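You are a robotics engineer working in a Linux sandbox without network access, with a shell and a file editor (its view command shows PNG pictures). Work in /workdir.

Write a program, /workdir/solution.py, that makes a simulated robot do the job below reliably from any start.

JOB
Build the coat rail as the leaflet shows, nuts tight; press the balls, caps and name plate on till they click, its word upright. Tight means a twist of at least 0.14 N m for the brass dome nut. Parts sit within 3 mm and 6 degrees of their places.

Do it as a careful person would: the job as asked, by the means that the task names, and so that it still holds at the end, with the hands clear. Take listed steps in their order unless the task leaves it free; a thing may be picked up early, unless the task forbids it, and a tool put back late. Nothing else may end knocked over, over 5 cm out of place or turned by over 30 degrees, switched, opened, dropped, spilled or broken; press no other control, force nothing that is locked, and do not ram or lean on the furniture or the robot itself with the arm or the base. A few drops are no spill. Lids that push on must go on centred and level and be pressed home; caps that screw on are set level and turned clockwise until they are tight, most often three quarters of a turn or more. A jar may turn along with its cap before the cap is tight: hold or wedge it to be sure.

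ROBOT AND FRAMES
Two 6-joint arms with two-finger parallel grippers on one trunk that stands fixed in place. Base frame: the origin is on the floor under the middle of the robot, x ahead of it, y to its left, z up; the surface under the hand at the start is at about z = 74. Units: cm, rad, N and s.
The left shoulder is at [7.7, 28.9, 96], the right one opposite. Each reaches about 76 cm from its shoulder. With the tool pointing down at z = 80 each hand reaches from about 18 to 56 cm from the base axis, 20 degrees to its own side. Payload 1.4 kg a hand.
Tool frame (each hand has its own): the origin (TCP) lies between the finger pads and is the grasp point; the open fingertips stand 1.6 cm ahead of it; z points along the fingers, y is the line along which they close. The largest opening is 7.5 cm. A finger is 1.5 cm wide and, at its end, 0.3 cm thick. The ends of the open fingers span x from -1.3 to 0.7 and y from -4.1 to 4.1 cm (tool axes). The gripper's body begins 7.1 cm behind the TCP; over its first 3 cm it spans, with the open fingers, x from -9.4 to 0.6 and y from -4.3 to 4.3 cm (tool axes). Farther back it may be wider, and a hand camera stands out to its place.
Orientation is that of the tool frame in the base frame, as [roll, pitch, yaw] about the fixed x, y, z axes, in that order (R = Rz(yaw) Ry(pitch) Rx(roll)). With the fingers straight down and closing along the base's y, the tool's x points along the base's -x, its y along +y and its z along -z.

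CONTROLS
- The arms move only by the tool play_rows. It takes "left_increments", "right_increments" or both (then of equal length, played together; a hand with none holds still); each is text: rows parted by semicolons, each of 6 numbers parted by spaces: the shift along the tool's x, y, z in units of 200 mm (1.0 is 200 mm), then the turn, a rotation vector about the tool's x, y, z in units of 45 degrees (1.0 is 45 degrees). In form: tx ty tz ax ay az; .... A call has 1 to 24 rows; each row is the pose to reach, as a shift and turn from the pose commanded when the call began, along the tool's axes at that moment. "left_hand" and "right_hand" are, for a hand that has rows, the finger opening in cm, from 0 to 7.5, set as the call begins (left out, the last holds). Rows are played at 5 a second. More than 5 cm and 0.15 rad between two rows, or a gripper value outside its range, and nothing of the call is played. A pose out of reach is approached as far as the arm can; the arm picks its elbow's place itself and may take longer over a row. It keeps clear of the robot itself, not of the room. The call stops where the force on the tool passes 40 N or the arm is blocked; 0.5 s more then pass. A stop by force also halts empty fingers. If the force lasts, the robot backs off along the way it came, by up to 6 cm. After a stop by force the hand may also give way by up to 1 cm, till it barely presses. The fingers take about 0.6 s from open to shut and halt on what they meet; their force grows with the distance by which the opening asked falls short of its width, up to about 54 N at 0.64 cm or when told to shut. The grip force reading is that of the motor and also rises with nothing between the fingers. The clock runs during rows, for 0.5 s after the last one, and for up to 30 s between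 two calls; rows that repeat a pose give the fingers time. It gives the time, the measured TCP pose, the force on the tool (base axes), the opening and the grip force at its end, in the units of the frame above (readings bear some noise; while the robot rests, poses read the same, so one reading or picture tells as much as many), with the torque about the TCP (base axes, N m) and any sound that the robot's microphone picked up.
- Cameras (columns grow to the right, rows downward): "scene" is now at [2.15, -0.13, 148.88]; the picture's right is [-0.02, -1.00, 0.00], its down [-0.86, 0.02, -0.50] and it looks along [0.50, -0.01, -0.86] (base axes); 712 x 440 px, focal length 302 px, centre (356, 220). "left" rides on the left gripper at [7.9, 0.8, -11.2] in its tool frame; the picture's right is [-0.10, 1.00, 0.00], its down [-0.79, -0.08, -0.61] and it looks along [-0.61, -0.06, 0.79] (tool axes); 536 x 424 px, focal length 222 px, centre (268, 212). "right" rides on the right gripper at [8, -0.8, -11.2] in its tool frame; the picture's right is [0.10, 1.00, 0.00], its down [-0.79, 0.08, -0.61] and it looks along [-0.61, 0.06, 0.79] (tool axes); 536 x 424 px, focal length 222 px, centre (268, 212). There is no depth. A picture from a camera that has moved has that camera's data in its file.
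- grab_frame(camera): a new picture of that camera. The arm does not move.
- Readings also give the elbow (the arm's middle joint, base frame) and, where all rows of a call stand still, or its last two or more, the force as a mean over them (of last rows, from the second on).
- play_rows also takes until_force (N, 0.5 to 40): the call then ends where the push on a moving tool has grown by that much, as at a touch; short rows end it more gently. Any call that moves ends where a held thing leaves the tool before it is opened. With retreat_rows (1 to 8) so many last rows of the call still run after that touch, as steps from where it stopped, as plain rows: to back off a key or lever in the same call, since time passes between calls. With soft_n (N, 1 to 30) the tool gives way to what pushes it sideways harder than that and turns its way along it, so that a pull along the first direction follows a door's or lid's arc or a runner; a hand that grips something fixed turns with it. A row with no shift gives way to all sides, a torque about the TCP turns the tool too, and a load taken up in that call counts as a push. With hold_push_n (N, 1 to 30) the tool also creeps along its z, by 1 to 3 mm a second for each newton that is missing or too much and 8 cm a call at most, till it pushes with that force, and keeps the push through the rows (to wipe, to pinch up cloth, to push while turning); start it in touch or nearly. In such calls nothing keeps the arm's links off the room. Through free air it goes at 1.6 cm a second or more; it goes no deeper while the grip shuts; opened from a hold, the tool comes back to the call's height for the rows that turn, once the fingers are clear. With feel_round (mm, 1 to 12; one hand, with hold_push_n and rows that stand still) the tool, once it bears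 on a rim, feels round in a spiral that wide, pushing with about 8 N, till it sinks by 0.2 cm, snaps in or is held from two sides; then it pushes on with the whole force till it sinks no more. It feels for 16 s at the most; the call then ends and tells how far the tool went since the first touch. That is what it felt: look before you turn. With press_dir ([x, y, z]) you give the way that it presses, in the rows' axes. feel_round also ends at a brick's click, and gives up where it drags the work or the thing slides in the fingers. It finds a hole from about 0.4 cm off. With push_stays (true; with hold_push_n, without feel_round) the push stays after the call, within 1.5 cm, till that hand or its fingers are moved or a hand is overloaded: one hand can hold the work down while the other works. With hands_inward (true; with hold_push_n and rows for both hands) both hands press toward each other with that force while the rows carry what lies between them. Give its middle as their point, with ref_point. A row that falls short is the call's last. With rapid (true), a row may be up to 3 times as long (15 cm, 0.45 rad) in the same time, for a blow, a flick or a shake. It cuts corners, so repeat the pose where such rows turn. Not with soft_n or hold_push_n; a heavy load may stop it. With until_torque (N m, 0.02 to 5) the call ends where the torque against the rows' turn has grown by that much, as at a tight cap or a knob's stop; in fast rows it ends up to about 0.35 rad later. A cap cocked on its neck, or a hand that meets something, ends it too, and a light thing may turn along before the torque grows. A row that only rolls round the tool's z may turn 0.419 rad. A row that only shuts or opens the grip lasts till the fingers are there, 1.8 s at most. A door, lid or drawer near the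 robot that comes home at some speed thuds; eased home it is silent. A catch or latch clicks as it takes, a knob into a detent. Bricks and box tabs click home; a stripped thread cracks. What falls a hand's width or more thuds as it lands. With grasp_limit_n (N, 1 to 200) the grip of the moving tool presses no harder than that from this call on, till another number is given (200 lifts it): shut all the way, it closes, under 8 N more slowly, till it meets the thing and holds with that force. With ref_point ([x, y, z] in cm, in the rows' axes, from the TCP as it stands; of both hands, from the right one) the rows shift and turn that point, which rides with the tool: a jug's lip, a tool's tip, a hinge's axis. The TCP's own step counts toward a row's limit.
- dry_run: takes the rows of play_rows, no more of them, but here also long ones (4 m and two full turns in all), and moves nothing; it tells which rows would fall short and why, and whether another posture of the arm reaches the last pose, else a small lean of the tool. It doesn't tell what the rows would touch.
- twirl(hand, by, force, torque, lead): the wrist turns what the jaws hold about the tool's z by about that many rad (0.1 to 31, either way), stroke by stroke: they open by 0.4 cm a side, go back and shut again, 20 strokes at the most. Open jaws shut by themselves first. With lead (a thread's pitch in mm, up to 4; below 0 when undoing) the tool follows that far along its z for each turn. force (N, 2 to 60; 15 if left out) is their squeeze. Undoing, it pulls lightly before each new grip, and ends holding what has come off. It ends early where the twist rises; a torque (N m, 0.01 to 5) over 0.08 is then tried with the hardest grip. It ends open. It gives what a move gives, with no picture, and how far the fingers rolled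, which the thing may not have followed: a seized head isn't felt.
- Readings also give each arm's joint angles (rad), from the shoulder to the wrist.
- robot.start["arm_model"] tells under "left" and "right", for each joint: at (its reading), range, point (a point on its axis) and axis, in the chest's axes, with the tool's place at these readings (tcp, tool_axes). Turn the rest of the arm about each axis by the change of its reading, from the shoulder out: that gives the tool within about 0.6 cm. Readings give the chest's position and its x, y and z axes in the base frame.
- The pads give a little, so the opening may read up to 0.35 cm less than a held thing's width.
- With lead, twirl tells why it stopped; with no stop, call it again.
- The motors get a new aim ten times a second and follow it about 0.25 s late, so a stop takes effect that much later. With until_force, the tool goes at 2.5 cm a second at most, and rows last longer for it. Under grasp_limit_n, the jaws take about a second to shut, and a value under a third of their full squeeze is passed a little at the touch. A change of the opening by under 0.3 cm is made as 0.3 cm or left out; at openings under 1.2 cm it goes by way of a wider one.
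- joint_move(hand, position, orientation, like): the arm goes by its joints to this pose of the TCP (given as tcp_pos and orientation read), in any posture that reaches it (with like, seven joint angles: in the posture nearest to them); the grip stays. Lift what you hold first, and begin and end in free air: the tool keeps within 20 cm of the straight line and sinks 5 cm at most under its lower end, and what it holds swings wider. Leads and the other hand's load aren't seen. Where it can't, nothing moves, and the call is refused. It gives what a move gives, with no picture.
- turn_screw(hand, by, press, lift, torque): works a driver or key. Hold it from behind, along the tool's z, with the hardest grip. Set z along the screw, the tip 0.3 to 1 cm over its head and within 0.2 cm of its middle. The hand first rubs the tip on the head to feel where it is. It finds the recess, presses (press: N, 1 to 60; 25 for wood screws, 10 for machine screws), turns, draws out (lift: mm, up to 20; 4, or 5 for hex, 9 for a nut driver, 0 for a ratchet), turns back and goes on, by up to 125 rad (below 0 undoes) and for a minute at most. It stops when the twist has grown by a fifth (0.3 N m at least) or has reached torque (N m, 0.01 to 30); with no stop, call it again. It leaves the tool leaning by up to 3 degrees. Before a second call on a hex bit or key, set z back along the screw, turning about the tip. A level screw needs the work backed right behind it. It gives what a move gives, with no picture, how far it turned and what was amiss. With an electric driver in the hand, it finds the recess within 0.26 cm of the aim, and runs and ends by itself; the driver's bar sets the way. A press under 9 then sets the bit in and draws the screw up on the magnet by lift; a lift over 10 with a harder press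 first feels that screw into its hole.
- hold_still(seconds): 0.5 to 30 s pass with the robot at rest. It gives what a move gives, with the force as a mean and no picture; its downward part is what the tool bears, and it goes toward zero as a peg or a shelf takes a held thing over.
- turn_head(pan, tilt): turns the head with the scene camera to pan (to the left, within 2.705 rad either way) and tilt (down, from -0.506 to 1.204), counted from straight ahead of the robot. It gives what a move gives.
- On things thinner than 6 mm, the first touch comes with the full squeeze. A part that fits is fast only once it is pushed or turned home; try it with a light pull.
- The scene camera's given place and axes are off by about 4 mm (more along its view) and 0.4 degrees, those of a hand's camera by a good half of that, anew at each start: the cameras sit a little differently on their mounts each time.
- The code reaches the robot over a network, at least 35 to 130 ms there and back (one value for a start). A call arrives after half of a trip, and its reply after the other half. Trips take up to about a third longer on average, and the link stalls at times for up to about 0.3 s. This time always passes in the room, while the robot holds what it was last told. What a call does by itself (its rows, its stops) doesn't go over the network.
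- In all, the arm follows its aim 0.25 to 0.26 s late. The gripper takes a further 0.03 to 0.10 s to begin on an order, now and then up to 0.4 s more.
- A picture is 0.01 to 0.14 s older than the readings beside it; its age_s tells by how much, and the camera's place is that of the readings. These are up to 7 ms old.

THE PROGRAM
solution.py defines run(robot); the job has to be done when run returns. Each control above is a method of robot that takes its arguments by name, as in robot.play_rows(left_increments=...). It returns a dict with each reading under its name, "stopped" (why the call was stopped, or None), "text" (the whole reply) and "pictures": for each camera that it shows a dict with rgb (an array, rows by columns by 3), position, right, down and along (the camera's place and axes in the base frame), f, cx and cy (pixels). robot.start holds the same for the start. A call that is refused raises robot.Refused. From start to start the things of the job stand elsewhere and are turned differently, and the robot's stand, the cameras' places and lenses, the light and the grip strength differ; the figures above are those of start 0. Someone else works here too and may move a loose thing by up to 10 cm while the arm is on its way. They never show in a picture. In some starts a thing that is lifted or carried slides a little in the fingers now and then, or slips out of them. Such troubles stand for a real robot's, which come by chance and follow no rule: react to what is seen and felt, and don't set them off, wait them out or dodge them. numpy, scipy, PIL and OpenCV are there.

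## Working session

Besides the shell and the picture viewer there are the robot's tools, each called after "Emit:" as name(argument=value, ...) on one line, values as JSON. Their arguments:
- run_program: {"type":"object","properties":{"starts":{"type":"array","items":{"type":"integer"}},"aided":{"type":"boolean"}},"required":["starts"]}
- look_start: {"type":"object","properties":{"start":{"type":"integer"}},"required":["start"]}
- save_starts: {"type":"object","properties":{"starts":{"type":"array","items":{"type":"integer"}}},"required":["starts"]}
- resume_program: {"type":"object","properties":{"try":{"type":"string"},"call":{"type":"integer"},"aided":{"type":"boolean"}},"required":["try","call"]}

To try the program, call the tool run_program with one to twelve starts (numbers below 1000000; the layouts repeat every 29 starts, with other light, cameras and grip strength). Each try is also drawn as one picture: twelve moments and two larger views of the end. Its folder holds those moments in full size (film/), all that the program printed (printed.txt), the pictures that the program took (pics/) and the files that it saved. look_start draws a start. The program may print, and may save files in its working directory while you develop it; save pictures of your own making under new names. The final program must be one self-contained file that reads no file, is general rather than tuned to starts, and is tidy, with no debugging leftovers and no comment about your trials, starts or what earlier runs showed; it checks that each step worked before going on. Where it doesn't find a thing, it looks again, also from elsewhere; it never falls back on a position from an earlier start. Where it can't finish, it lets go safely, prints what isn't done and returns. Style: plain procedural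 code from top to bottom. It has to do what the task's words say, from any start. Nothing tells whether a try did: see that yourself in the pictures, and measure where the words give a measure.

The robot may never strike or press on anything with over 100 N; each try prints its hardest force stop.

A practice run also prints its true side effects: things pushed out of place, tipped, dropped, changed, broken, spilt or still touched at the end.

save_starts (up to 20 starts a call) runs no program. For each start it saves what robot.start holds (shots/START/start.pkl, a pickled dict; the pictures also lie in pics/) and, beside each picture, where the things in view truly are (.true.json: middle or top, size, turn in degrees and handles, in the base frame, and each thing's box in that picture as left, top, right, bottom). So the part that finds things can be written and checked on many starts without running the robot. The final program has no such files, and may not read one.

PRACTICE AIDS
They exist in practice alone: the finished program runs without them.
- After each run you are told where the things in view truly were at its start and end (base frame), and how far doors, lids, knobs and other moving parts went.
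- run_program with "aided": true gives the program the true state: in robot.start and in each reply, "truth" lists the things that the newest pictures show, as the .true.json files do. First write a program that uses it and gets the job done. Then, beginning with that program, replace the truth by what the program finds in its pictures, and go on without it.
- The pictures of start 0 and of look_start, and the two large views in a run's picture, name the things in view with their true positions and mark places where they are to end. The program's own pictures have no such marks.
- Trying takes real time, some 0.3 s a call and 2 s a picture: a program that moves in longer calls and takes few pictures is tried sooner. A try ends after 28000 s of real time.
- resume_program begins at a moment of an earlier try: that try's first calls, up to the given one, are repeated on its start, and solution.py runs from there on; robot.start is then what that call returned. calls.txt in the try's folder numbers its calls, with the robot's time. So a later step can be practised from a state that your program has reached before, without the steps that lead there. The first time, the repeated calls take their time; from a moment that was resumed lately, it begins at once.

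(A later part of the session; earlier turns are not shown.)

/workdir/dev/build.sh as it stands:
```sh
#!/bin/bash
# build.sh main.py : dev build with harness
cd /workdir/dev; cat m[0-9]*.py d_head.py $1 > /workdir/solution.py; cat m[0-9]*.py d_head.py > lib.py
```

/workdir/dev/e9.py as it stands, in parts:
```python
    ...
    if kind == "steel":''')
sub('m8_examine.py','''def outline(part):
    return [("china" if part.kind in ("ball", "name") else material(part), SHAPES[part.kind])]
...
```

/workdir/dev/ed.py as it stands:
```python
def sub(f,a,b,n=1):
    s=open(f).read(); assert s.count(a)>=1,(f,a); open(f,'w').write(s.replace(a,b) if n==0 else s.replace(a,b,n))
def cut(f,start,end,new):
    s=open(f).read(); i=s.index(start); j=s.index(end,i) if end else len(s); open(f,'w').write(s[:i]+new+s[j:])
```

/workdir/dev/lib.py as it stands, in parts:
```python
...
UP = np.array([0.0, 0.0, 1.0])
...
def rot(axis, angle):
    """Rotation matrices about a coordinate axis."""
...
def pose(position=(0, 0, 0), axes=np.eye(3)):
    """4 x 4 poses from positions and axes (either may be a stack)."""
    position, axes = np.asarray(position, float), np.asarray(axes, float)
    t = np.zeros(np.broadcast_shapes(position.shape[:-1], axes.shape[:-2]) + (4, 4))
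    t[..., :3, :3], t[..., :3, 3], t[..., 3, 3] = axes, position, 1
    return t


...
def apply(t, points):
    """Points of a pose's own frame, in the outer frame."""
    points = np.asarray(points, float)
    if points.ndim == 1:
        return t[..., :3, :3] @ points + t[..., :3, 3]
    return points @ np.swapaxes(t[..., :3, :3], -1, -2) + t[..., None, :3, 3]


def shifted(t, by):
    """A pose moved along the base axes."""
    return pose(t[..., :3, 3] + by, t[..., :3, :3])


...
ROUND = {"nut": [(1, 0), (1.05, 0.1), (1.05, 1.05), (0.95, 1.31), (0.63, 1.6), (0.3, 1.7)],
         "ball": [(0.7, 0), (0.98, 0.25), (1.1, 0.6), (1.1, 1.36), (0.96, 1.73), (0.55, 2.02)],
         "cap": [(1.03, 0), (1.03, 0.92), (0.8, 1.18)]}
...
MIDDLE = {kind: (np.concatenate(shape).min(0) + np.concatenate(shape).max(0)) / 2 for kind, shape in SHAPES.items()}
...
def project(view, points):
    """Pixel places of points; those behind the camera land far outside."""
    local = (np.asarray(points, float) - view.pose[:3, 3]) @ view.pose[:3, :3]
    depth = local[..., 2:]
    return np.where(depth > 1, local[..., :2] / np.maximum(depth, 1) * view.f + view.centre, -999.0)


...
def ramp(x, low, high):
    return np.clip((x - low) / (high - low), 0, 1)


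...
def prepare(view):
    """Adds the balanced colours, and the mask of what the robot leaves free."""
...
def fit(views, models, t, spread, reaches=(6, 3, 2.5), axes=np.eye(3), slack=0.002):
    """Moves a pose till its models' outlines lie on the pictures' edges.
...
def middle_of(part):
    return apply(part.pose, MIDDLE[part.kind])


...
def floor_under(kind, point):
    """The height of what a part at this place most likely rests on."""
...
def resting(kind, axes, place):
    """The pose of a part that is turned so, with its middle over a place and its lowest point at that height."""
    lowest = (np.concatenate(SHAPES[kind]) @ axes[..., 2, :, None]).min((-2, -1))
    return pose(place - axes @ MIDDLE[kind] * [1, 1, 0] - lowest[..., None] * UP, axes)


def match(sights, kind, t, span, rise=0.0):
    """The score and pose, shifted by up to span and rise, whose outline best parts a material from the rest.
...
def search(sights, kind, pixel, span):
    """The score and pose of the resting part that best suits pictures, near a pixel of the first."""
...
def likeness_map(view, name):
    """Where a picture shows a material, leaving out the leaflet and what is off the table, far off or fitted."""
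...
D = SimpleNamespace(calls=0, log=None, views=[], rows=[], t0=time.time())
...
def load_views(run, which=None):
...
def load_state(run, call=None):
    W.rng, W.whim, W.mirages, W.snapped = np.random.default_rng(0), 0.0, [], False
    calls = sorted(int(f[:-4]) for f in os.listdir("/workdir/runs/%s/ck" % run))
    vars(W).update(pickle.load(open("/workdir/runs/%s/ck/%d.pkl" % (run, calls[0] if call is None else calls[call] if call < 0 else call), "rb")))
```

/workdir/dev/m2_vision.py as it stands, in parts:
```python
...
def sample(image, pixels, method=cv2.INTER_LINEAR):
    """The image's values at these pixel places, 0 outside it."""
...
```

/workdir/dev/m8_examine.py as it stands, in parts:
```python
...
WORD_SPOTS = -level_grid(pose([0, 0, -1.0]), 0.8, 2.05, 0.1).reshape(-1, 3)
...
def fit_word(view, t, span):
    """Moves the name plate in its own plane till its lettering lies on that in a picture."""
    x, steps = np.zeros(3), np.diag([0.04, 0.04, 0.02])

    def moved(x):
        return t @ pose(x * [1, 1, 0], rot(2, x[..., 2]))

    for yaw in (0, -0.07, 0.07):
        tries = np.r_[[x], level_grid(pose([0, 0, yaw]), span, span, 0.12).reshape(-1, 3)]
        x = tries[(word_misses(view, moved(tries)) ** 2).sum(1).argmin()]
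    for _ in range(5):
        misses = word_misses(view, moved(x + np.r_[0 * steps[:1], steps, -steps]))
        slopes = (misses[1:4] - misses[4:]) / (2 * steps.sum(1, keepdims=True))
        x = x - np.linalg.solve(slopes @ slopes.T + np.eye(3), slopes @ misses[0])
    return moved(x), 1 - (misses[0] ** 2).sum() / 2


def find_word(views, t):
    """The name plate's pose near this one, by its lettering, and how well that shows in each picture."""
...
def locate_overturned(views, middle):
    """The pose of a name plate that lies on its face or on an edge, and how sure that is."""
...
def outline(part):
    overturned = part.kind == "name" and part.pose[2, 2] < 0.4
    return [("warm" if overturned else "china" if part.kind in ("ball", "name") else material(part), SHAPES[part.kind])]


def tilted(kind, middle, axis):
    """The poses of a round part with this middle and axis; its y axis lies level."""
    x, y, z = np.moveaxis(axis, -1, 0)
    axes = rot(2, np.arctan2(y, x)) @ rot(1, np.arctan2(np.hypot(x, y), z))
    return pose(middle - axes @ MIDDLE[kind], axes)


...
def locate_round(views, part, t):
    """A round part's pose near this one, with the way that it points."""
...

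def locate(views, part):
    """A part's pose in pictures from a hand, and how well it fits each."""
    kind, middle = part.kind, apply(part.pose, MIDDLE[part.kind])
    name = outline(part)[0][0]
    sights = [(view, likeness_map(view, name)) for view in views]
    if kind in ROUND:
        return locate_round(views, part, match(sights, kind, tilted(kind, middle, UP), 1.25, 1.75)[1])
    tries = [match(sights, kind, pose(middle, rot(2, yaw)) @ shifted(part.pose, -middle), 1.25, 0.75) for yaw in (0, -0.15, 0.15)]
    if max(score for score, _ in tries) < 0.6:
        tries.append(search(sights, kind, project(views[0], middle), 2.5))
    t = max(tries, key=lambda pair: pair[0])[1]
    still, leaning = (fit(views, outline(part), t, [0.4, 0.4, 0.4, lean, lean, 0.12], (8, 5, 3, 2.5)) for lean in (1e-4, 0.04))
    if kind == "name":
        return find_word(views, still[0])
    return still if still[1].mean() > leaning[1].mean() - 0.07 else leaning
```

```bash
cd /workdir/dev; cat strip.py; cat m1_base.py
```

```text
import glob,re,ast,sys
src=''.join(open(f).read() for f in sorted(glob.glob('/workdir/dev/m[0-9]*.py')))
src=re.sub(r'def status\(what, seat\):\n(?:    .*\n)+\n\n','',src)
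src=re.sub(r'(?m)^ *(note\(|status\(|checkpoint\(|truth\(|D\.).*\n','',src)
src=src.replace('def run_job(robot)','def run(robot)')
for a,b in [("    before = force(hand)\n    play(hand, line(aimed(hand), shifted(target, 0.4","    play(hand, line(aimed(hand), shifted(target, 0.4"),
            ("except Trouble as trouble:\n        W.parts = without","except Trouble:\n        W.parts = without"),
            ("except W.mishaps as trouble:\n            recover()","except W.mishaps:\n            recover()"),
            ("seen, quality = as_seen(look_at_held(), models, frame)\n        seat = seen @ local","seat = as_seen(look_at_held(), models, frame)[0] @ local"),
            ("tip, quality = fit(views, end, frame, [0.06, 0.06, 0.06, 1e-4, 1e-4, 1e-4], (3, 2.5), slack=5e-4)","tip = fit(views, end, frame, [0.06, 0.06, 0.06, 1e-4, 1e-4, 1e-4], (3, 2.5), slack=5e-4)[0]"),
            ("t, quality = fit(near, landmarks(0, 30), W.rail, [0.5, 0.5, 0.15, 1e-3, 1e-3, 0.02], (10, 6, 4, 2.5), slack=5e-4)\n            W.rail = t\n","W.rail = fit(near, landmarks(0, 30), W.rail, [0.5, 0.5, 0.15, 1e-3, 1e-3, 0.02], (10, 6, 4, 2.5), slack=5e-4)[0]\n"),
            ("tools, cost, drop = put_effort(hand, places, part.grip, obstacles())","tools, cost, _ = put_effort(hand, places, part.grip, obstacles())"),
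            ]:
    assert a in src,a
    src=src.replace(a,b)
open('/workdir/dev/final.py','w').write(src)
tree=ast.parse(src)
names=[n.id for n in ast.walk(tree) if isinstance(n,ast.Name) and isinstance(n.ctx,ast.Load)]
for f in ast.walk(tree):
    if isinstance(f,ast.FunctionDef):
        st={n.id for n in ast.walk(f) if isinstance(n,ast.Name) and isinstance(n.ctx,ast.Store)}|{a.arg for a in f.args.args}|{h.name for h in ast.walk(f) if isinstance(h,ast.ExceptHandler) and h.name}
        ld={n.id for n in ast.walk(f) if isinstance(n,ast.Name) and isinstance(n.ctx,ast.Load)}
        if st-ld-{'_'}: print('unused in',f.name,st-ld-{'_'})
        if f.name not in names and f.name!='run': print('unused function',f.name)
top=set()
for n in tree.body:
    if isinstance(n,ast.Assign): top|={m.id for t in n.targets for m in ast.walk(t) if isinstance(m,ast.Name)}
    if isinstance(n,(ast.Import,ast.ImportFrom)): top|={a.asname or a.name for a in n.names}
print('unused globals',[t for t in top if t not in names])
import builtins
defined={n.id for n in ast.walk(tree) if isinstance(n,ast.Name) and isinstance(n.ctx,ast.Store)}|{f.name for f in ast.walk(tree) if isinstance(f,(ast.FunctionDef,ast.ClassDef))}|top|{a.arg for a in ast.walk(tree) if isinstance(a,ast.arg)}|{h.name for h in ast.walk(tree) if isinstance(h,ast.ExceptHandler)}|set(dir(builtins))
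print('undefined',set(names)-defined,'lines',src.count('\n'),'longest',max(map(len,src.split('\n'))))
"""Builds the coat rail: back plates, hooks, nuts, balls, caps and name plate.

The arms' readings are off by millimetres and degrees, so the program first
calibrates both arms from their own cameras.  Every part is then found with
the head camera, measured with a hand camera just before it is taken, turned
upright on the table where need be, fitted by feel and checked by sight.
Lengths are in cm, angles in rad, forces in N.
"""
from contextlib import suppress
from types import SimpleNamespace

import cv2
import numpy as np
from scipy import ndimage, sparse
from scipy.spatial.transform import Rotation

cv2.setNumThreads(1)

# Everything that the program knows about the robot and the table.
W = SimpleNamespace()

TABLE = 74.0
UP = np.array([0.0, 0.0, 1.0])
SIDE = {"left": 1, "right": -1}


class Trouble(Exception):
    """A step did not work."""


# ---------------------------------------------------------------- geometry

def rot(axis, angle):
    """Rotation matrices about a coordinate axis."""
    angle = np.asarray(angle, float)
    i, j = (axis + 1) % 3, (axis + 2) % 3
    m = np.zeros(angle.shape + (3, 3))
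    m[..., axis, axis] = 1
    m[..., i, i] = m[..., j, j] = np.cos(angle)
    m[..., j, i] = np.sin(angle)
    m[..., i, j] = -m[..., j, i]
    return m


def turn(vector):
    return Rotation.from_rotvec(vector).as_matrix()


def turn_of(matrix):
    return Rotation.from_matrix(matrix).as_rotvec()


def pose(position=(0, 0, 0), axes=np.eye(3)):
    """4 x 4 poses from positions and axes (either may be a stack)."""
    position, axes = np.asarray(position, float), np.asarray(axes, float)
    t = np.zeros(np.broadcast_shapes(position.shape[:-1], axes.shape[:-2]) + (4, 4))
    t[..., :3, :3], t[..., :3, 3], t[..., 3, 3] = axes, position, 1
    return t


def inverse(t):
    axes = np.swapaxes(t[..., :3, :3], -1, -2)
    return pose(-(axes @ t[..., :3, 3:])[..., 0], axes)


def apply(t, points):
    """Points of a pose's own frame, in the outer frame."""
    points = np.asarray(points, float)
    if points.ndim == 1:
        return t[..., :3, :3] @ points + t[..., :3, 3]
    return points @ np.swapaxes(t[..., :3, :3], -1, -2) + t[..., None, :3, 3]


def shifted(t, by):
    """A pose moved along the base axes."""
    return pose(t[..., :3, 3] + by, t[..., :3, :3])


def unit(v):
    return v / (np.linalg.norm(v, axis=-1, keepdims=True) + 1e-12)


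def wrap(angle):
    return (angle + np.pi) % (2 * np.pi) - np.pi


def yaw_of(t):
    return np.arctan2(t[..., 1, 0], t[..., 0, 0])


def pointing(yaw, pitch=0.0, lean=0.0):
    """Tool axes: fingers down, facing yaw, pitched that way and leant sideways."""
    return rot(2, yaw) @ rot(1, -np.asarray(pitch)) @ rot(0, lean) @ np.diag([-1.0, 1, -1])


# -------------------------------------------------------------- kinematics
# Joints: azimuth, shoulder, elbow, wrist pitch, wrist lean, wrist roll.

UPPER_ARM, FOREARM, WRIST, HAND = 26.4, np.array([-6, 0, 24.5]), 7.4, np.array([4.4, 0, 16.63])
STRAIGHT = np.arctan2(-FOREARM[0], FOREARM[2])
LOWEST = np.array([-2.4, -0.7, 0.52, -1.5, -1.2, -2.0])
HIGHEST = np.array([2.4, 1.9, 2.5, 1.5, 1.2, 2.0])
STIFFNESS = np.array([330, 380, 250, 15, 12.5, 10])
# Where a hand's camera sits in the tool frame, before calibration.
MOUNT = {"left": pose([7.95, 0.78, -11.21], turn([-0.4965, -0.548, 1.6012])),
         "right": pose([7.95, -0.78, -11.21], turn([-0.533, -0.4838, 1.415]))}


def arm_base(hand):
    return np.array([6.0, 30.0 * SIDE[hand], 96.0])


def outness(points):
    """How far points lie from the axis of the nearer arm."""
    return np.hypot(points[..., 0] - 6, np.abs(points[..., 1]) - 30)


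def forward(hand, q):
    axes = rot(2, q[..., 0])
    p = arm_base(hand) + axes @ [2.0, 0, 0]
    for joint, link in ((1, UPPER_ARM * UP), (2, FOREARM), (3, WRIST * UP)):
        axes = axes @ rot(1, q[..., joint])
        p = p + axes @ link
    axes = axes @ rot(0, q[..., 4]) @ rot(2, q[..., 5])
    return pose(p + axes @ HAND, axes)


def backward(hand, t):
    """Joint angles for tool poses; the arm is stretched out where they are out of reach."""
    w = apply(t, -HAND) - arm_base(hand)
    azimuth = np.arctan2(w[..., 1], w[..., 0])
    m = rot(2, -azimuth) @ t[..., :3, :3]
    pitch = np.arctan2(m[..., 0, 2], m[..., 2, 2]) % (2 * np.pi)
    x = np.hypot(w[..., 0], w[..., 1]) - 2 - WRIST * np.sin(pitch)
    z = w[..., 2] - WRIST * np.cos(pitch)
    fore = np.linalg.norm(FOREARM)
    cosine = (x * x + z * z - UPPER_ARM ** 2 - fore ** 2) / (2 * UPPER_ARM * fore)
    bend = np.arccos(np.clip(cosine, -1, 1))
    shoulder = np.arctan2(x, z) - np.arctan2(fore * np.sin(bend), UPPER_ARM + fore * np.cos(bend))
    elbow = bend + STRAIGHT
    return np.stack([azimuth, shoulder, elbow, pitch - shoulder - elbow,
                     -np.arcsin(np.clip(m[..., 1, 2], -1, 1)),
                     np.arctan2(m[..., 1, 0], m[..., 1, 1])], -1)


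def sag(q):
    """How far the links hang beyond their motors under their own weight."""
    upper, fore, wrist = np.moveaxis(np.cumsum(q[..., 1:4], -1), -1, 0)
    ahead = (rot(1, wrist) @ rot(0, q[..., 4]))[..., 2]
    load4 = 0.73 * np.sin(wrist) + 0.71 * ahead[..., 0]
    load3 = load4 + 4.57 * np.sin(fore) - 1.12 * np.cos(fore)
    load = np.stack([0 * upper, load3 + 7.75 * np.sin(upper), load3, load4,
                     -0.71 * ahead[..., 1] * np.cos(wrist), 0 * upper], -1)
    return np.radians(load * [0, 0.04, 0.045, 0.31, 0.57, 0]
                      + np.tanh(20 * load) * [0, 0.18, 0.08, 0.105, 0.055, 0])


def offset(errors):
    """How far an arm seems shifted as a whole.

    An arm's errors are 6 joint offsets, the shift and turn of its camera, and
    the shift and tilt of its base.  The readings make up for the shift that
    the joint offsets give the tool in a middling posture."""
    made_up = [[0, 8, 30.4, 24, 0, 0], [-36, 0, 0, 0, 16.6, -4.4], [0, 34, 20, -4.4, 0, 0]] @ errors[:6]
    return made_up + errors[12:15] + [0.15, 0, -0.13]


def footing(hand, errors):
    tilt = rot(0, errors[15]) @ rot(1, errors[16] - 0.012)
    return pose(arm_base(hand) + offset(errors), tilt) @ pose(-arm_base(hand))


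def folded(q, errors, undo=False):
    """Joint angles with the elbow bent by what the offset takes from the reach, the more so the straighter it is."""
    lack = (offset(errors) @ rot(2, q[..., 0])[..., :1])[..., 0] ** 2 / 51.6 ** 2
    bend = q[..., 2] - STRAIGHT
    share = np.sin(bend / 2) ** 2 + 1e-9
    if undo:
        root = np.sqrt(np.maximum((share + lack) ** 2 - 4 * lack, 0))
        share = (share + lack + root) / 2 * (root > 0.7 * np.sqrt(lack)) * (bend > 0)
    else:
        share = share + lack / share - lack
    return q + (2 * np.arcsin(np.sqrt(np.minimum(share, 1))) - bend)[..., None] * [0, -0.49, 1, -0.51, 0, 0]


def true_pose(hand, q, errors=None):
    """The tool's true pose at these motor angles."""
    errors = W.errors[hand] if errors is None else errors
    q = folded(q, errors) + errors[:6]
    return footing(hand, errors) @ forward(hand, q + sag(q))


def mount(hand, errors=None):
    errors = W.errors[hand] if errors is None else errors
    return shifted(MOUNT[hand] @ pose(axes=turn(errors[9:12])), errors[6:9])


def motors_for(hand, t):
    errors = W.errors[hand]
    q = backward(hand, inverse(footing(hand, errors)) @ t)
    return folded(q - sag(q) - errors[:6], errors, undo=True)


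def joint_room(q):
    """The least distance of the joints from their ends; below 0 is out of reach."""
    return np.minimum(q - LOWEST, HIGHEST - q).min(-1)


def read_pose(hand):
    axes = Rotation.from_euler("xyz", W.reply[hand + "_orientation"]).as_matrix()
    return pose(W.reply[hand + "_tcp_pos"], axes)


def motors(hand):
    return backward(hand, read_pose(hand))


def tool(hand):
    return true_pose(hand, motors(hand))


def force(hand):
    return np.array(W.reply[hand + "_contact_force"], float)


def gap(hand):
    return W.reply[hand + "_finger_gap"]


# ------------------------------------------------------------------ motion

def steps_between(poses):
    """Shift and turn from each pose of a path to the next."""
    shift = np.linalg.norm(np.diff(poses[:, :3, 3], axis=0), axis=1)
    return shift, Rotation.from_matrix((inverse(poses[:-1]) @ poses[1:])[:, :3, :3]).magnitude()


def line(start, end, step=1.0, swing=0.1):
    """Poses on the straight way from one to the other, without the first."""
    shift, spin = end[:3, 3] - start[:3, 3], turn_of(end[:3, :3] @ start[:3, :3].T)
    n = int(max(np.linalg.norm(shift) / step, np.linalg.norm(spin) / swing) + 0.999) or 1
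    part = np.arange(1, n + 1)[:, None] / n
    return pose(start[:3, 3] + part * shift, turn(part * spin) @ start[:3, :3])


def play(hand, path, opening=None, free=True, **options):
    """Plays true tool poses as rows.  Returns whether all of them were played.

    W.aim holds the pose that the motors were last told.  After a move through
    free air it is drawn toward the reading, so that repeating a pose closes in
    on it."""
    rows = forward(hand, motors_for(hand, np.asarray(path)))
    shift, spin = steps_between(np.concatenate([W.aim[hand][None], rows]))
    most = 0.44 if options.get("rapid") else 0.145
    if shift.max() > 4.8 or spin.max() > most:
        ends = zip([W.aim[hand]] + list(rows), rows)
        rows = np.concatenate([line(a, b, 4.8, most) for a, b in ends])
    if opening is not None:
        options[hand + "_hand"] = float(np.clip(opening, 0, 7.5))
    for first in range(0, len(rows), 24):
        batch = rows[first:first + 24]
        local = inverse(W.aim[hand]) @ batch
        numbers = np.c_[local[:, :3, 3] / 20, turn_of(local[:, :3, :3]) / (np.pi / 4)]
        options[hand + "_increments"] = ";".join(" ".join("%.5f" % x for x in row) for row in numbers)
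        W.reply = W.robot.play_rows(**options)
        options.pop(hand + "_hand", None)
        W.snapped |= "snap" in W.reply["text"] or "click" in W.reply["text"]
        if W.reply["stopped"] or "out of reach" in W.reply["text"]:
            W.aim[hand] = read_pose(hand)
            return False
        W.aim[hand] = batch[-1]
    if free:
        reading = read_pose(hand)
        spin = turn_of(reading[:3, :3] @ W.aim[hand][:3, :3].T)
        W.aim[hand] = pose((W.aim[hand][:3, 3] + reading[:3, 3]) / 2, turn(spin / 2) @ W.aim[hand][:3, :3])
    return True


def aimed(hand):
    """The true pose that the hand was last sent to."""
    return true_pose(hand, backward(hand, W.aim[hand]))


def settle(hand, target, within=0.06, point=(0, 0, 0), tries=6):
    """Repeats a pose in free air till a point of the tool rests that near its place."""
    for _ in range(tries):
        if np.linalg.norm((apply(tool(hand), point) - apply(target, point)) * [1, 1, 0.6]) < within:
            break
        play(hand, [target])


def pushing(hand, t, push):
    """The pose to send a hand to, for its soft joints to hold the tool at t and to push with this force."""
    q = motors_for(hand, t)
    levers = (true_pose(hand, q + 0.01 * np.eye(6)) - true_pose(hand, q))[:, :3, 3]
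    return true_pose(hand, q + levers @ push / STIFFNESS)


def parking(hand):
    """A pose that leaves the head's view free.  A wall stands close on the right."""
    yaw, out = (1.6, 32) if hand == "left" else (-0.45, 22)
    return pose(arm_base(hand) + rot(2, yaw) @ [out, 0, 2], pointing(yaw, 0.1))


def begin(robot):
    W.robot, W.reply = robot, robot.start
    # A step can fail by a check, by a refused call, or for want of anything to choose from.
    W.mishaps = (Trouble, robot.Refused, ValueError, IndexError)
    W.errors = {hand: np.zeros(17) for hand in SIDE}
    W.aim = {hand: read_pose(hand) for hand in SIDE}
    W.head_error = np.zeros(6)
    W.parts, W.fitted, W.held, W.working = [], [], None, None
    # Whether the part of the present step has gone on, whether it snapped, and where it was last lost.
    W.fast, W.snapped, W.lost = False, False, None
    # What was taken for a part from afar, but was none.
    W.mirages = []
    # After a mishap, choices are varied at random by this whim.
    W.rng, W.whim = np.random.default_rng(0), 0.0
```

```bash
cd /workdir/dev; export OMP_NUM_THREADS=1 OPENBLAS_NUM_THREADS=1
python - <<'E'
from ed import *
cut('m8_examine.py','def locate(views, part):',None,'''def locate_long(views, part):
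    """The pose of a plate, a hook or an upright name plate, by its outline."""
    kind, middle = part.kind, middle_of(part)
    sights = [(view, likeness_map(view, outline(part)[0][0])) for view in views]
    tries = [match(sights, kind, pose(middle, rot(2, yaw)) @ shifted(part.pose, -middle), 1.25, 0.75) for yaw in (0, -0.15, 0.15)]
    if max(score for score, _ in tries) < 0.6:
        tries.append(search(sights, kind, project(views[0], middle), 2.5))
    t = max(tries, key=lambda pair: pair[0])[1]
    still, leaning = (fit(views, outline(part), t, [0.4, 0.4, 0.4, lean, lean, 0.12], (8, 5, 3, 2.5)) for lean in (1e-4, 0.04))
    return still if kind == "name" or still[1].mean() > leaning[1].mean() - 0.07 else leaning


def locate_name(views, part):
    """The name plate's pose: by its lettering if that faces up, or else as it lies overturned."""
    middle, t = middle_of(part), part.pose
    if t[2, 2] < 0.4:
        t = resting("name", rot(2, np.arctan2(-t[0, 1], t[1, 1])), np.r_[middle[:2], floor_under("name", middle)])
    upright = find_word(views, locate_long(views, SimpleNamespace(kind="name", pose=t))[0])
    D.info2 = upright[1]
    if np.median(upright[1]) > 0.5:
        return upright
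    overturned = locate_overturned(views, middle)
    return upright if overturned[0][2, 2] < -0.4 and upright[1].max() > 0.5 else overturned


def locate(views, part):
    """A part's pose in pictures from a hand, and how well it fits each."""
    if part.kind not in ROUND:
        return (locate_name if part.kind == "name" else locate_long)(views, part)
    sights = [(view, likeness_map(view, outline(part)[0][0])) for view in views]
    return locate_round(views, part, match(sights, part.kind, tilted(part.kind, middle_of(part), UP), 1.25, 1.75)[1])
''')
E
./build.sh z2.py
cat > t82.py <<'E'
from dv import *
run='038_start117'; load_state(run,1619)
for first,c in ((403,(39.7,-37.26)),(444,(37.98,-37.5)),(453,(38.8,-35.3)),(461,(39.7,-37.26)),(478,(39.3,-35.57)),(482,(37.95,-37.5)),(406,(31.97,97.1)),(409,(39.85,97.05)),(419,(73,10.5)),(422,(72.7,23)),(428,(80.1,9.3)),(431,(85.7,3)),(434,(73.3,5.4)),(464,(30.2,95.6)),(467,(34.7,97)),(470,(40.8,97.1))):
    V=[prepare(v) for v in load_views(run,range(first,first+3))]; t0=time.time()
    p=SimpleNamespace(kind='name',colour=None,pose=pose([*c,74]))
    t,q=locate(V,p)
    print(first,apply(t,MIDDLE['name']),t[:3,2],q,D.info2,'%.1fs'%(time.time()-t0))
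E
python t82.py; grep -n "name" ../runs/038_start117/log.txt | cut -c1-210 | head -40; sed -n 1,60p z2.py; grep -n "def harness" -A28 *.py | head -50
```

```text
403 [ 38.222 -36.594  75.286] [0.494 0.87  0.   ] [0.983 0.671 0.956] [0.309 0.342 0.219] 1.3s
444 [ 38.21  -36.672  75.255] [ 0.494  0.869 -0.   ] [0.479 0.486 0.761] [0.287 0.151 0.254] 1.0s
453 [ 38.274 -36.712  75.229] [ 0.496  0.869 -0.   ] [0.512 0.952 0.876] [0.25  0.275 0.135] 1.2s
461 [ 38.192 -36.652  75.129] [ 0.495  0.869 -0.   ] [0.934 0.864 0.78 ] [0.113 0.193 0.26 ] 1.2s
478 [ 38.192 -36.687  75.259] [0.495 0.869 0.   ] [0.669 0.796 0.572] [0.305 0.264 0.257] 1.1s
482 [ 37.455 -37.979  74.44 ] [-0.  0.  1.] [0.334 0.931 0.948] [0.334 0.931 0.948] 0.4s
406 [34.342 98.052 74.397] [ 0. -0. -1.] [-0.21  -0.003  0.   ] [0.083 0.142 0.041] 1.1s
409 [41.215 99.934 75.281] [0.46  0.888 0.   ] [0.223 0.293 0.191] [ 0.043  0.019 -0.025] 1.2s
419 [72.921 10.999 75.079] [0. 0. 1.] [1.    0.041 0.5  ] [1.    0.041 0.5  ] 0.3s
422 [71.45 21.75 73.75] [0. 0. 1.] [1. 1. 1.] [1. 1. 1.] 0.3s
428 [83.371  9.939 74.261] [0. 0. 1.] [0.169 0.137 1.   ] [0.169 0.137 1.   ] 1.1s
431 [82.757  5.567 75.53 ] [-0.913  0.409  0.   ] [0.538 0.    0.   ] [0.097 0.149 1.   ] 1.1s
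434 [75.444  5.833 75.093] [-0.337  0.941  0.   ] [0.   0.   0.46] [0.167 1.    0.075] 1.1s
464 [32.444 98.254 75.517] [ 0.027  1.    -0.   ] [0.24  0.029 0.063] [0.058 0.273 0.138] 1.2s
467 [34.018 98.689 75.533] [0.018 1.    0.   ] [-0.037  0.319  0.346] [0.138 0.173 0.151] 1.2s
470 [43.212 98.709 74.553] [-0.  0. -1.] [0.069 0.129 0.35 ] [0.112 0.046 0.095] 1.2s
4:[76 139] examine left name [66.77   2.291 74.5  ] -> [66.41   2.286 74.622] tilt 0 yaw 14 [0.946 0.947 0.959]
5:[76 139] SWEEP left name [66.41   2.286 74.622] [-0. -8.  0.] 0 yaw 21 pitch 39 [-0.313  0.797 -0.516] 74.612
8:[90 182] examine right name [67.438 -5.623 74.5  ] -> [66.929 -5.772 74.582] tilt 0 yaw 5 [0.937 0.955 0.952]
14:[97 191] TROUBLE in gather there is no room to put a name down 
984:[1628 2565] examine right name [ 39.705 -37.259  74.5  ] -> [ 37.985 -36.563  74.75 ] tilt 0 yaw 60 [0.054 0.205 0.29 ]
985:[1628 2565] MIRAGE a name is not where it was seen
986:[1636 2583] examine left name [31.973 97.11  74.5  ] -> [29.908 97.558 74.81 ] tilt 0 yaw 91 [0.083 0.142 0.041]
987:[1636 2583] MIRAGE a name is not where it was seen
988:[1643 2594] examine left name [39.849 97.049 74.5  ] -> [40.356 99.57  73.903] tilt 0 yaw -1 [0.041 0.016 0.025]
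989:[1643 2594] MIRAGE a name is not where it was seen
990:[1659 2624] examine left name [73.033 10.554 74.5  ] -> [72.964 11.218 74.747] tilt 0 yaw -177 [0.153 0.153 0.116]
991:[1659 2624] MIRAGE a name is not where it was seen
992:[1666 2636] examine left name [72.669 23.027 74.5  ] -> [71.958 22.548 75.28 ] tilt 0 yaw -178 [0.224 0.011 0.123]
993:[1666 2636] MIRAGE a name is not where it was seen
994:[1676 2652] examine left name [80.146  9.271 74.5  ] -> [80.995 11.368 75.124] tilt 0 yaw 4 [0.169 0.197 0.203]
995:[1676 2652] MIRAGE a name is not where it was seen
996:[1682 2660] examine left name [85.659  3.044 74.5  ] -> [85.894  4.192 74.533] tilt 0 yaw 168 [0.166 0.167 0.176]
997:[1682 2660] MIRAGE a name is not where it was seen
998:[1689 2672] examine left name [73.328  5.425 74.5  ] -> [73.567  6.844 75.222] tilt 0 yaw 1 [0.085 0.034 0.   ]
999:[1689 2672] MIRAGE a name is not where it was seen
1000:[1720 2732] examine right name [ 37.984 -37.519  74.5  ] -> [ 37.991 -36.328  74.253] tilt 0 yaw -122 [0.212 0.19  0.267]
1001:[1720 2732] MIRAGE a name is not where it was seen
1002:[1740 2769] examine right name [ 38.794 -35.332  74.5  ] -> [ 37.89  -37.142  74.628] tilt 0 yaw -121 [0.13  0.259 0.107]
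1003:[1740 2769] MIRAGE a name is not where it was seen
1004:[1742 2773] TROUBLE no loose name is to be seen 
1006:[1750 2789] check name 0 [-0.07   0.09   0.794] [ 0.042 -0.021  0.05 ] [0.063 0.027 0.042]
1007:[1758 2804] examine right name [ 39.705 -37.259  74.5  ] -> [ 38.504 -37.089  74.328] tilt 0 yaw 60 [0.206 0.183 0.261]
1008:[1758 2804] MIRAGE a name is not where it was seen
1009:[1766 2821] examine left name [30.223 95.61  74.5  ] -> [29.73  96.154 74.49 ] tilt 0 yaw -179 [0.058 0.273 0.138]
1010:[1766 2821] MIRAGE a name is not where it was seen
1011:[1773 2832] examine left name [34.742 96.968 74.5  ] -> [ 32.46  100.112  74.774] tilt 0 yaw -147 [0.136 0.146 0.146]
1012:[1773 2832] MIRAGE a name is not where it was seen
1013:[1780 2844] examine left name [40.853 97.156 74.5  ] -> [42.745 97.534 74.846] tilt 0 yaw -93 [0.113 0.044 0.096]
1014:[1780 2844] MIRAGE a name is not where it was seen
1015:[1798 2873] examine right name [ 39.294 -35.568  74.5  ] -> [ 39.351 -35.88   74.174] tilt 0 yaw 59 [0.296 0.224 0.222]
1016:[1798 2873] MIRAGE a name is not where it was seen
1017:[1806 2886] examine right name [ 37.951 -37.531  74.5  ] -> [ 37.454 -37.982  74.438] tilt 0 yaw 60 [0.26  0.931 0.948]
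1018:[1806 2886]  name [ 37.454 -37.982  74.438]
1029:[1829 2921] examine left name [35.  -5.  74.5] -> [34.734 -4.953 74.737] tilt 0 yaw 120 [0.942 0.94  0.949]
1030:[1829 2921]  name [34.734 -4.953 74.737]


def run(robot):
    harness(robot, run_job)
d_head.py:83:def harness(robot, main):
d_head.py-84-    try:
d_head.py-85-        main(_Proxy(robot))
d_head.py-86-    except Exception:
d_head.py-87-        note(traceback.format_exc())
d_head.py-88-        print("CRASH", traceback.format_exc()[-300:])
d_head.py-89-    finally:
d_head.py-90-        pickle.dump(D.views, open("views.pkl", "wb"))
d_head.py-91-        pickle.dump(D.rows, open("rows.pkl", "wb"))
d_head.py-92-        note("END cpu %.0f real %.0f" % (time.process_time(), time.time() - D.t0))
d_head.py-93-
d_head.py-94-
d_head.py-95-def load_views(run, which=None):
d_head.py-96-    import glob
d_head.py-97-    meta = pickle.load(open("/workdir/runs/%s/views.pkl" % run, "rb"))
d_head.py-98-    files = [f for f in sorted(glob.glob("/workdir/runs/%s/pics/*.png" % run), key=lambda f: int(os.path.basename(f).split("_")[0])) if not os.path.basename(f).startswith("000")]
d_head.py-99-    files = files[len(files) - len(meta):]
d_head.py-100-    out = []
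d_head.py-101-    for i, (m, f) in enumerate(zip(meta, files)):
d_head.py-102-        if which is None or i in which:
d_head.py-103-            v = SimpleNamespace(**m)
d_head.py-104-            v.rgb, v.file = cv2.imread(f)[:, :, ::-1].copy(), f
d_head.py-105-            out.append(v)
d_head.py-106-    return out
d_head.py-107-
d_head.py-108-
d_head.py-109-def load_state(run, call=None):
d_head.py-110-    W.rng, W.whim, W.mirages, W.snapped = np.random.default_rng(0), 0.0, [], False
d_head.py-111-    calls = sorted(int(f[:-4]) for f in os.listdir("/workdir/runs/%s/ck" % run))
--
lib.py:2498:def harness(robot, main):
lib.py-2499-    try:
lib.py-2500-        main(_Proxy(robot))
lib.py-2501-    except Exception:
lib.py-2502-        note(traceback.format_exc())
lib.py-2503-        print("CRASH", traceback.format_exc()[-300:])
lib.py-2504-    finally:
lib.py-2505-        pickle.dump(D.views, open("views.pkl", "wb"))
lib.py-2506-        pickle.dump(D.rows, open("rows.pkl", "wb"))
lib.py-2507-        note("END cpu %.0f real %.0f" % (time.process_time(), time.time() - D.t0))
lib.py-2508-
lib.py-2509-
lib.py-2510-def load_views(run, which=None):
lib.py-2511-    import glob
lib.py-2512-    meta = pickle.load(open("/workdir/runs/%s/views.pkl" % run, "rb"))
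lib.py-2513-    files = [f for f in sorted(glob.glob("/workdir/runs/%s/pics/*.png" % run), key=lambda f: int(os.path.basename(f).split("_")[0])) if not os.path.basename(f).startswith("000")]
lib.py-2514-    files = files[len(files) - len(meta):]
lib.py-2515-    out = []
lib.py-2516-    for i, (m, f) in enumerate(zip(meta, files)):
lib.py-2517-        if which is None or i in which:
```

```bash
cd /workdir/dev; export OMP_NUM_THREADS=1 OPENBLAS_NUM_THREADS=1
python - <<'E'
from ed import *
sub('m8_examine.py','''    return moved(x), 1 - (misses[0] ** 2).sum() / 2
''','''    shown = sample(view.free, project(view, apply(moved(x), WORD_SPOTS)), cv2.INTER_NEAREST).mean()
    return moved(x), (1 - (misses[0] ** 2).sum() / 2) * ramp(shown, 0.3, 0.6)
''')
E
./build.sh z2.py; python t82.py; grep -n "def sample" -A12 m2_vision.py; sed -n 1,16p ../runs/038_start117/log.txt | cut -c1-200; grep -n "no room" -B8 ../runs/038_start154/log.txt | cut -c1-200 | head -40
```

```text
403 [ 38.222 -36.594  75.286] [0.494 0.87  0.   ] [0.983 0.671 0.956] [0.309 0.342 0.219] 1.4s
444 [ 38.21  -36.672  75.255] [ 0.494  0.869 -0.   ] [0.479 0.486 0.761] [0.287 0.151 0.254] 1.4s
453 [ 38.274 -36.712  75.229] [ 0.496  0.869 -0.   ] [0.512 0.952 0.876] [0.25  0.275 0.135] 1.4s
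461 [ 38.192 -36.652  75.129] [ 0.495  0.869 -0.   ] [0.934 0.864 0.78 ] [0.113 0.193 0.26 ] 1.4s
478 [ 38.192 -36.687  75.259] [0.495 0.869 0.   ] [0.669 0.796 0.572] [0.305 0.264 0.257] 1.4s
482 [ 37.455 -37.979  74.44 ] [-0.  0.  1.] [0.334 0.931 0.948] [0.334 0.931 0.948] 0.4s
406 [34.342 98.052 74.397] [ 0. -0. -1.] [-0.21  -0.003  0.   ] [0.083 0.142 0.041] 1.4s
409 [41.215 99.934 75.281] [0.46  0.888 0.   ] [0.223 0.293 0.191] [ 0.043  0.019 -0.025] 1.3s
419 [72.265 10.135 75.688] [ 0.999  0.033 -0.   ] [0.    0.338 0.385] [0.    0.107 0.   ] 1.2s
422 [70.2 20.5 74.5] [ 0.  0. -1.] [0. 0. 0.] [0. 0. 0.] 1.1s
428 [77.999  7.319 74.301] [-0. -0. -1.] [0.267 0.138 0.067] [0.169 0.137 0.   ] 1.2s
431 [82.757  5.567 75.53 ] [ 0.913 -0.409  0.   ] [0.538 0.    0.   ] [0.097 0.149 0.   ] 1.1s
434 [75.444  5.833 75.093] [ 0.337 -0.941  0.   ] [0.   0.   0.46] [0.167 0.    0.075] 1.1s
464 [32.444 98.254 75.517] [ 0.027  1.    -0.   ] [0.24  0.029 0.063] [0.058 0.273 0.138] 1.2s
467 [34.018 98.689 75.533] [0.018 1.    0.   ] [-0.037  0.319  0.346] [0.138 0.169 0.151] 1.4s
470 [43.212 98.709 74.553] [-0.  0. -1.] [0.069 0.129 0.35 ] [0.112 0.046 0.095] 1.4s
48:def sample(image, pixels, method=cv2.INTER_LINEAR):
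49-    """The image's values at these pixel places, 0 outside it."""
50-    pixels = np.asarray(pixels, np.float32)
51-    if not pixels.size:
52-        return np.zeros(pixels.shape[:-1] + image.shape[2:], image.dtype)
53-    values = cv2.remap(image, pixels.reshape(-1, pixels.shape[-2], 2), None, method)
54-    return values.reshape(pixels.shape[:-1] + image.shape[2:])
55-
56-
57-def level_grid(frame, half_x, half_y, step):
58-    """Points of a frame's xy plane, with x along the rows and y along the columns."""
59-    x, y = np.meshgrid(np.arange(-half_x, half_x + step / 2, step),
60-                       np.arange(-half_y, half_y + step / 2, step), indexing="ij")
[67 96] bundle 342 [(34, np.float64(-0.0)), (26, np.float64(0.01)), (74, np.float64(0.01))] [86 22 33 19 18 76 23 50 54 50 20 21 28 17 15 26 32 18 18 44 30 54 44 65 33 99 37 50 30 40 26] 0.242 {'left'
[67 96] rail [0.049 0.322 0.104] -0.001 [0.518 0.532 0.48  0.509 0.48  0.511 0.495 0.579 0.466 0.485 0.435 0.476 0.514 0.455 0.524]
[67 96] CHECKPOINT calibrated call 67 cpu 28 real 201
[76 139] examine left name [66.77   2.291 74.5  ] -> [66.41   2.286 74.622] tilt 0 yaw 14 [0.946 0.947 0.959]
[76 139] SWEEP left name [66.41   2.286 74.622] [-0. -8.  0.] 0 yaw 21 pitch 39 [-0.313  0.797 -0.516] 74.612
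[79 144]    at [ 0.087 -0.061  0.19 ] [ 0.4 -0.1  0. ]
[80 149]    to [ 0.101 -8.535  0.16 ] [-4.8  1.7  1.4]
[90 182] examine right name [67.438 -5.623 74.5  ] -> [66.929 -5.772 74.582] tilt 0 yaw 5 [0.937 0.955 0.952]
[90 182] plan right staged 2.849 7.040 yaw 5 pitch 50 [5.54]
[92 186]    over [-0.088  0.226 -0.088] 0.346
[94 188]    down [-0.002  0.001 -0.002] [-2.2 -1.5  0.1]
[95 190]    shut 5.520 5.540
[97 191]    held [ 0.079 -0.023 -0.154] [ 0.    -0.139 -0.001] [0.396] 5.520
[97 191] TROUBLE in gather there is no room to put a name down 
[98 193]    put [ 37.75  -37.433  75.3  ] tilt 90 0.000 -0.000 0.000
[101 200]    lower 0.200 [0.111 0.042 0.132] [ 0.1 -0.7  0.3]
250-[446 681] examine left hook [79.406 41.646 77.   ] -> [79.63  41.574 77.049] tilt 0 yaw 102 [0.67  0.347 0.604]
251-[446 681]       truth [79.7, 41.4, 77.3] err [-0.07  0.17 -0.25] yaw 12.000 tilt 0
252-[446 681]  hook [79.63  41.574 77.049]
253-[446 681] plan left staged 5.320 2.700 yaw 12 pitch 70 [1.2]
254-[448 685]    over [ 0.031  0.126 -0.052] 0.532
255-[451 688]    down [ 0.008 -0.055 -0.104] [-4.3 -1.9  1.9]
256-[452 689]    shut 1.100 1.200
257-[454 691]    held [ 0.23  -0.487  0.313] [-0.062 -0.095 -0.013] [0.503] 1.100
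258:[454 691] TROUBLE there is no room to put a hook down 
```

```bash
cd /workdir/dev; cat m7_space.py
```

```text
# ------------------------------------------------- keeping clear of things

def boxes_of(shape, t, rounded=0.0):
    """Boxes round a shape's pieces: frame, half sizes and the radius of the edges."""
    halves = [np.ptp(piece, axis=0) / 2 for piece in shape]
    return [(t @ pose(piece.min(0) + half), half, rounded * half.min()) for piece, half in zip(shape, halves)]


def part_boxes(parts, *but):
    return [box for part in parts if not any(part is one for one in but)
            for box in boxes_of(SHAPES[part.kind], part.pose, 0.8)]


def fixed_boxes():
    boxes = [box for name, shape in FIXTURES.items() for box in boxes_of(shape, getattr(W, name))]
    boxes += boxes_of([slab(1.5, 21.5, 0, 30.5, at=(0.7, 0, 0))], W.leaflet @ pose(axes=rot(1, np.pi / 6)))
    return boxes + boxes_of(BODY, np.eye(4)) + part_boxes(W.fitted)


def obstacles(*but):
    return fixed_boxes() + part_boxes(W.parts, *but)


def hand_balls(opening):
    """Spheres (x, y, z, radius) that fill the fingers, the gripper's body, the wrist and the camera."""
    balls = []
    for z in (1.5, 1.1, 0.6, 0, -0.8, -1.7, -2.8, -4, -5.3):
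        least, thin, thick = (np.interp(-z, -FINGER[:, 0], column) for column in FINGER.T[1:])
        n = int((FINGER_EDGE - least - thick) / max(thin, 0.6)) + 2
        row = np.linspace((least + thin / 2, thin / 2), (FINGER_EDGE - thick / 2, thick / 2), n)
        balls += [(x, side * (opening / 2 + radius), z, radius) for side in (1, -1) for x, radius in row]
    balls += [(x, y, -7.6, 1.6) for x in (-7.9, -5.5, -3.1, -0.8) for y in (-2.9, -1, 1, 2.9)]
    balls += [(-4.4, 0, z, 3.6) for z in (-11, -15, -19, -23)] + [(x, 0, -11.7, 1.1) for x in (0, 2, 4, 6)]
    return np.array(balls + [(8.4, 0, -11.6, 2.0)])


def part_balls(kind, t):
    """Spheres along a part's surface."""
    points = np.concatenate(SHAPES[kind])
    points = points[np.unique(np.round(points / 0.8), axis=0, return_index=True)[1]]
    if kind in ("plate", "name"):
        points = np.concatenate([MIDDLE[kind] + (points - MIDDLE[kind]) * [a, b, 1] for a in (1, 0.4) for b in (1, 0.4)])
    return np.c_[apply(t, points), np.zeros(len(points))]


def clearance(t, balls, boxes, most=2.0):
    """How far spheres that ride on poses stay from the boxes, up to a most."""
    points = apply(t, balls[:, :3]).reshape(-1, 3)
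    radii = np.tile(balls[:, 3], len(points) // len(balls))
    least = np.full(len(points), most)
    order = np.argsort(points[:, 2] - radii)
    points, radii = points[order], radii[order]
    low, high = points.min(0) - radii.max(), points.max(0) + radii.max()
    for frame, half, radius in boxes:
        middle, reach = frame[:3, 3], np.abs(frame[:3, :3]) @ half + most
        if (middle + reach > low).all() and (middle - reach < high).all():
            n = np.searchsorted(points[:, 2] - radii, middle[2] + reach[2])
            near = np.flatnonzero((np.abs(points[:n, 0] - middle[0]) < reach[0] + radii[:n])
                                  & (np.abs(points[:n, 1] - middle[1]) < reach[1] + radii[:n]))
            out = np.abs((points[near] - middle) @ frame[:3, :3]) - half + radius
            far = np.linalg.norm(np.maximum(out, 0), axis=1) + np.minimum(out.max(1), 0) - radius - radii[near]
            least[order[near]] = np.minimum(least[order[near]], far)
    return least.reshape(t.shape[:-2] + (-1,)).min(-1)


def carried_balls(hand, opening=None):
    """The spheres of a hand and of what it holds."""
    balls = hand_balls(gap(hand) if opening is None else opening)
    if W.held and W.held.hand == hand:
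        balls = np.r_[balls, part_balls(W.held.kind, W.held.in_hand)]
    return balls


# --------------------------------------------------------------- travelling

def other(hand):
    return "right" if hand == "left" else "left"


def reach_room(hand, t):
    """How far the joints are from their ends at these poses; below 0 is out of reach or near the other hand."""
    apart = np.linalg.norm((t - parking(other(hand)))[..., :2, 3], axis=-1)
    return np.where(apart > 20, joint_room(motors_for(hand, t)), -1)


def in_reach(hand, t, room=0.05):
    return reach_room(hand, t) > room


def joint_path(hand, corners, step, spin):
    """True poses along straight ways in the joints, spaced evenly in time."""
    fine = np.concatenate([np.linspace(a, b, 30, endpoint=False) for a, b in zip(corners, corners[1:])] + [corners[-1:]])
    shifts, turns = steps_between(true_pose(hand, fine))
    time = np.r_[0, np.cumsum(np.maximum(shifts / step, turns / spin) + 1e-9)]
    paces = np.arange(int(time[-1]) + 3)
    paces = np.minimum(np.minimum(0.5 + 0.5 * paces, 0.2 + 0.35 * paces[::-1]), 1)
    at = np.cumsum(paces) / paces.sum() * time[-1]
    return true_pose(hand, np.stack([np.interp(at, time, joint) for joint in fine.T], 1))


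def raised(hand, t, by):
    """Joint angles with the tool that much higher, and drawn in or out as far as the reach requires."""
    outward = unit((t[:3, 3] - arm_base(hand)) * [1, 1, 0])
    q = motors_for(hand, shifted(t, by * UP + np.outer([0, -0.25, 0.25, -0.5, 0.5, -1, 1, -1.5], by * outward)))
    return q[np.argmax(joint_room(q) > 0)] if (joint_room(q) > 0).any() else motors_for(hand, t)


def route(hand, target, balls, boxes):
    """The joint corners of the lowest way that keeps clear of the boxes, and by how much it does."""
    start, best = aimed(hand), (-np.inf, None)
    ends = np.minimum(clearance(np.array([start, target]), balls, boxes) - 0.25, 1.3)
    heights = np.array([start[2, 3], target[2, 3]])
    for level in [0, *(heights.min() + np.array([1.5, 3, 5, 7, 9, 12, 16, 20, 25]))]:
        rises = np.maximum(level - heights, 0)
        corners = np.array([motors_for(hand, start), raised(hand, start, rises[0]),
                            raised(hand, target, rises[1]), motors_for(hand, target)])
        path = joint_path(hand, corners, 0.8, 0.06)
        away = [np.linalg.norm(path[:, :3, 3] - end[:3, 3], axis=1) for end in (start, target)]
        needed = np.minimum(np.minimum(ends[0] + 0.1 * away[0], ends[1] + 0.1 * away[1]), 1.3)
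        spare = (clearance(path, balls, boxes) - needed).min()
        if spare > best[0] + 0.05:
            best = spare, corners
        if spare > 0:
            break
    return best[1], best[0]


def travel(hand, target, opening=None):
    """Takes a hand to a pose over and round whatever is in the way."""
    if not in_reach(hand, target, 0):
        raise Trouble("a place is out of reach")
    if W.working != hand:
        park()
        W.working = hand
    corners, spare = route(hand, target, carried_balls(hand, opening), obstacles())
    if spare < -1.2:
        raise Trouble("there is no clear way")
    path = joint_path(hand, corners, 3.0 if W.held else 4.5, 0.14)
    if not play(hand, np.r_[path, path[-1:]], opening) and np.linalg.norm((tool(hand) - target)[:3, 3]) > 1.5:
        raise Trouble("the arm was stopped on its way")


def park():
    if W.working:
        travel(W.working, parking(W.working))
    W.working = None


def aimed_at(hand, point, rolls, near, far):
    """Random tool poses with these rolls, whose camera has a point in its free field at such a distance."""
    n, outward = len(rolls), np.arctan2(*(point - arm_base(hand))[1::-1])
    axes = pointing(outward, W.rng.uniform(-0.5, 1.1, n), W.rng.uniform(-0.5, 0.5, n)) @ rot(2, rolls)
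    camera = pose(axes=axes) @ mount(hand)
    ray = unit(camera[:, :3, :3] @ W.rng.uniform([-0.5, -0.62, 1], [0.5, -0.42, 1], (n, 3))[..., None] @ [1])
    t = pose(point - ray * W.rng.uniform(near, far, (n, 1)) - camera[:, :3, 3], axes)
    return t[in_reach(hand, t, 0.08) & (np.abs(motors_for(hand, t)[:, 4]) < 0.45) & (ray[:, 2] < -0.3)]


def viewpoints(hand, point, count, overhead):
    """Tool poses from which a hand's camera has free and well spread views of a point, close by or from high above."""
    t = aimed_at(hand, point, W.rng.uniform(-1.7, 1.7, 2000), *((27, 36) if overhead else (14, 28)))[:500]
    boxes = obstacles()
    t = t[clearance(t, hand_balls(4), boxes) > 1.5] if len(t) else t
    if not len(t):
        raise Trouble("a place cannot be looked at")
    eyes = (t @ mount(hand))[:, :3, 3] - point
    sights = pose(point + unit(eyes)[:, None] * np.arange(2, 12, 0.7)[:, None])
    hidden = clearance(sights, np.zeros((1, 4)), boxes).min(1) < 0.4
    q, last, chosen, steep = motors_for(hand, t), motors(hand), [], unit(eyes)[:, 2]
    cost = np.linalg.norm(eyes, axis=1) / 7 + 3 * hidden + 3 * ramp(steep, 0.55, 0.2) + 2 * ramp(q[:, 2], 1, 0.6)
    for _ in range(count):
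        apart = np.arccos(np.clip(unit(eyes) @ unit(eyes[chosen]).T, -1, 1)).min(1, initial=0.9)
        chosen.append(np.argmin(cost + 0.3 * np.abs(q - last).max(1) - 4 * apart - 15 * overhead * steep))
        last = q[chosen[-1]]
    return t[chosen]


def look_round(hand, point, count, overhead=False):
    views = []
    for t in viewpoints(hand, point, count, overhead):
        travel(hand, t, 4)
        views.append(prepare(grab(hand)))
    return views


def look_from_head():
    park()
    return prepare(grab("scene"))


def calibration_tour(hand):
    """Poses of all kinds from which a hand's camera sees the fixtures."""
    spots = [apply(W.rail, [-2, y * SIDE[hand], 0]) for y in (15, 5, -5)]
    spots += [W.rack[:3, 3], apply(W.rack, [0, 9, 0])] if hand == "left" else [W.board[:3, 3]] * 2
    boxes, poses, n, rng = obstacles(), [], 500, W.rng
    for k, roll in enumerate(np.linspace(-1.7, 1.7, 16)):
        spot = spots[3 * k % 5]
        outward = np.arctan2(*(spot - arm_base(hand))[1::-1])
        axes = pointing(outward, rng.uniform(-0.3, 0.8, n), rng.uniform(-0.35, 0.35, n)) @ rot(2, roll)
        camera = pose(axes=axes) @ MOUNT[hand]
        ray = unit(camera[:, :3, 2] - 0.5 * camera[:, :3, 1])
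        t = pose(spot + rng.normal(size=(n, 3)) * [2, 2, 0] - ray * rng.uniform(19, 28, (n, 1)) - camera[:, :3, 3], axes)
        t = t[in_reach(hand, t, 0.1) & (t[:, 2, 3] > 84) & (ray[:, 2] < -0.7)][:40]
        poses += list(t[clearance(t, hand_balls(7.5) + [0, 0, 0, 2.5], boxes) > 1.9][:1]) if len(t) else []
    return poses


def survey():
    """Finds the fixtures and the parts with the head, which then stays as it is.  Returns its picture."""
    for pan, tilt in ((0.25, 1.0), (0.1, 1.05), (0.4, 0.95), (0.25, 1.15), (0.2, 0.85)):
        W.robot.turn_head(pan=pan, tilt=tilt)
        W.reply = W.robot.hold_still(seconds=0.5)
        view = look_from_head()
        try:
            find_fixtures(view)
        except Trouble:
            continue
        W.parts = find_parts(view)
        return view
    raise Trouble("the rail, the rack or the peg board is not to be seen")


def calibrate():
    """Finds the errors of the arms and the head, and with them the true places of the fixtures."""
    for hand in SIDE:
        play(hand, joint_path(hand, np.array([motors(hand), motors_for(hand, parking(hand))]), 4.5, 0.14))
    views = [survey()]
    for _ in range(3):
        for hand in SIDE:
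            for t in calibration_tour(hand):
                try:
                    travel(hand, t)
                    views.append(grab(hand))
                except Trouble:
                    lift(hand, 3)
        if adjust_bundle(views):
            find_fixtures(views[0])
            W.parts = find_parts(views[0])
            near = [prepare(view) for view in views[1::2]]
            t, quality = fit(near, landmarks(0, 30), W.rail, [0.5, 0.5, 0.15, 1e-3, 1e-3, 0.02], (10, 6, 4, 2.5), slack=5e-4)
            note("rail", (inverse(W.rail) @ t)[:3, 3], yaw_of(t) - yaw_of(W.rail), quality)
            W.rail = t
            return
    raise Trouble("the arms could not be calibrated")
```

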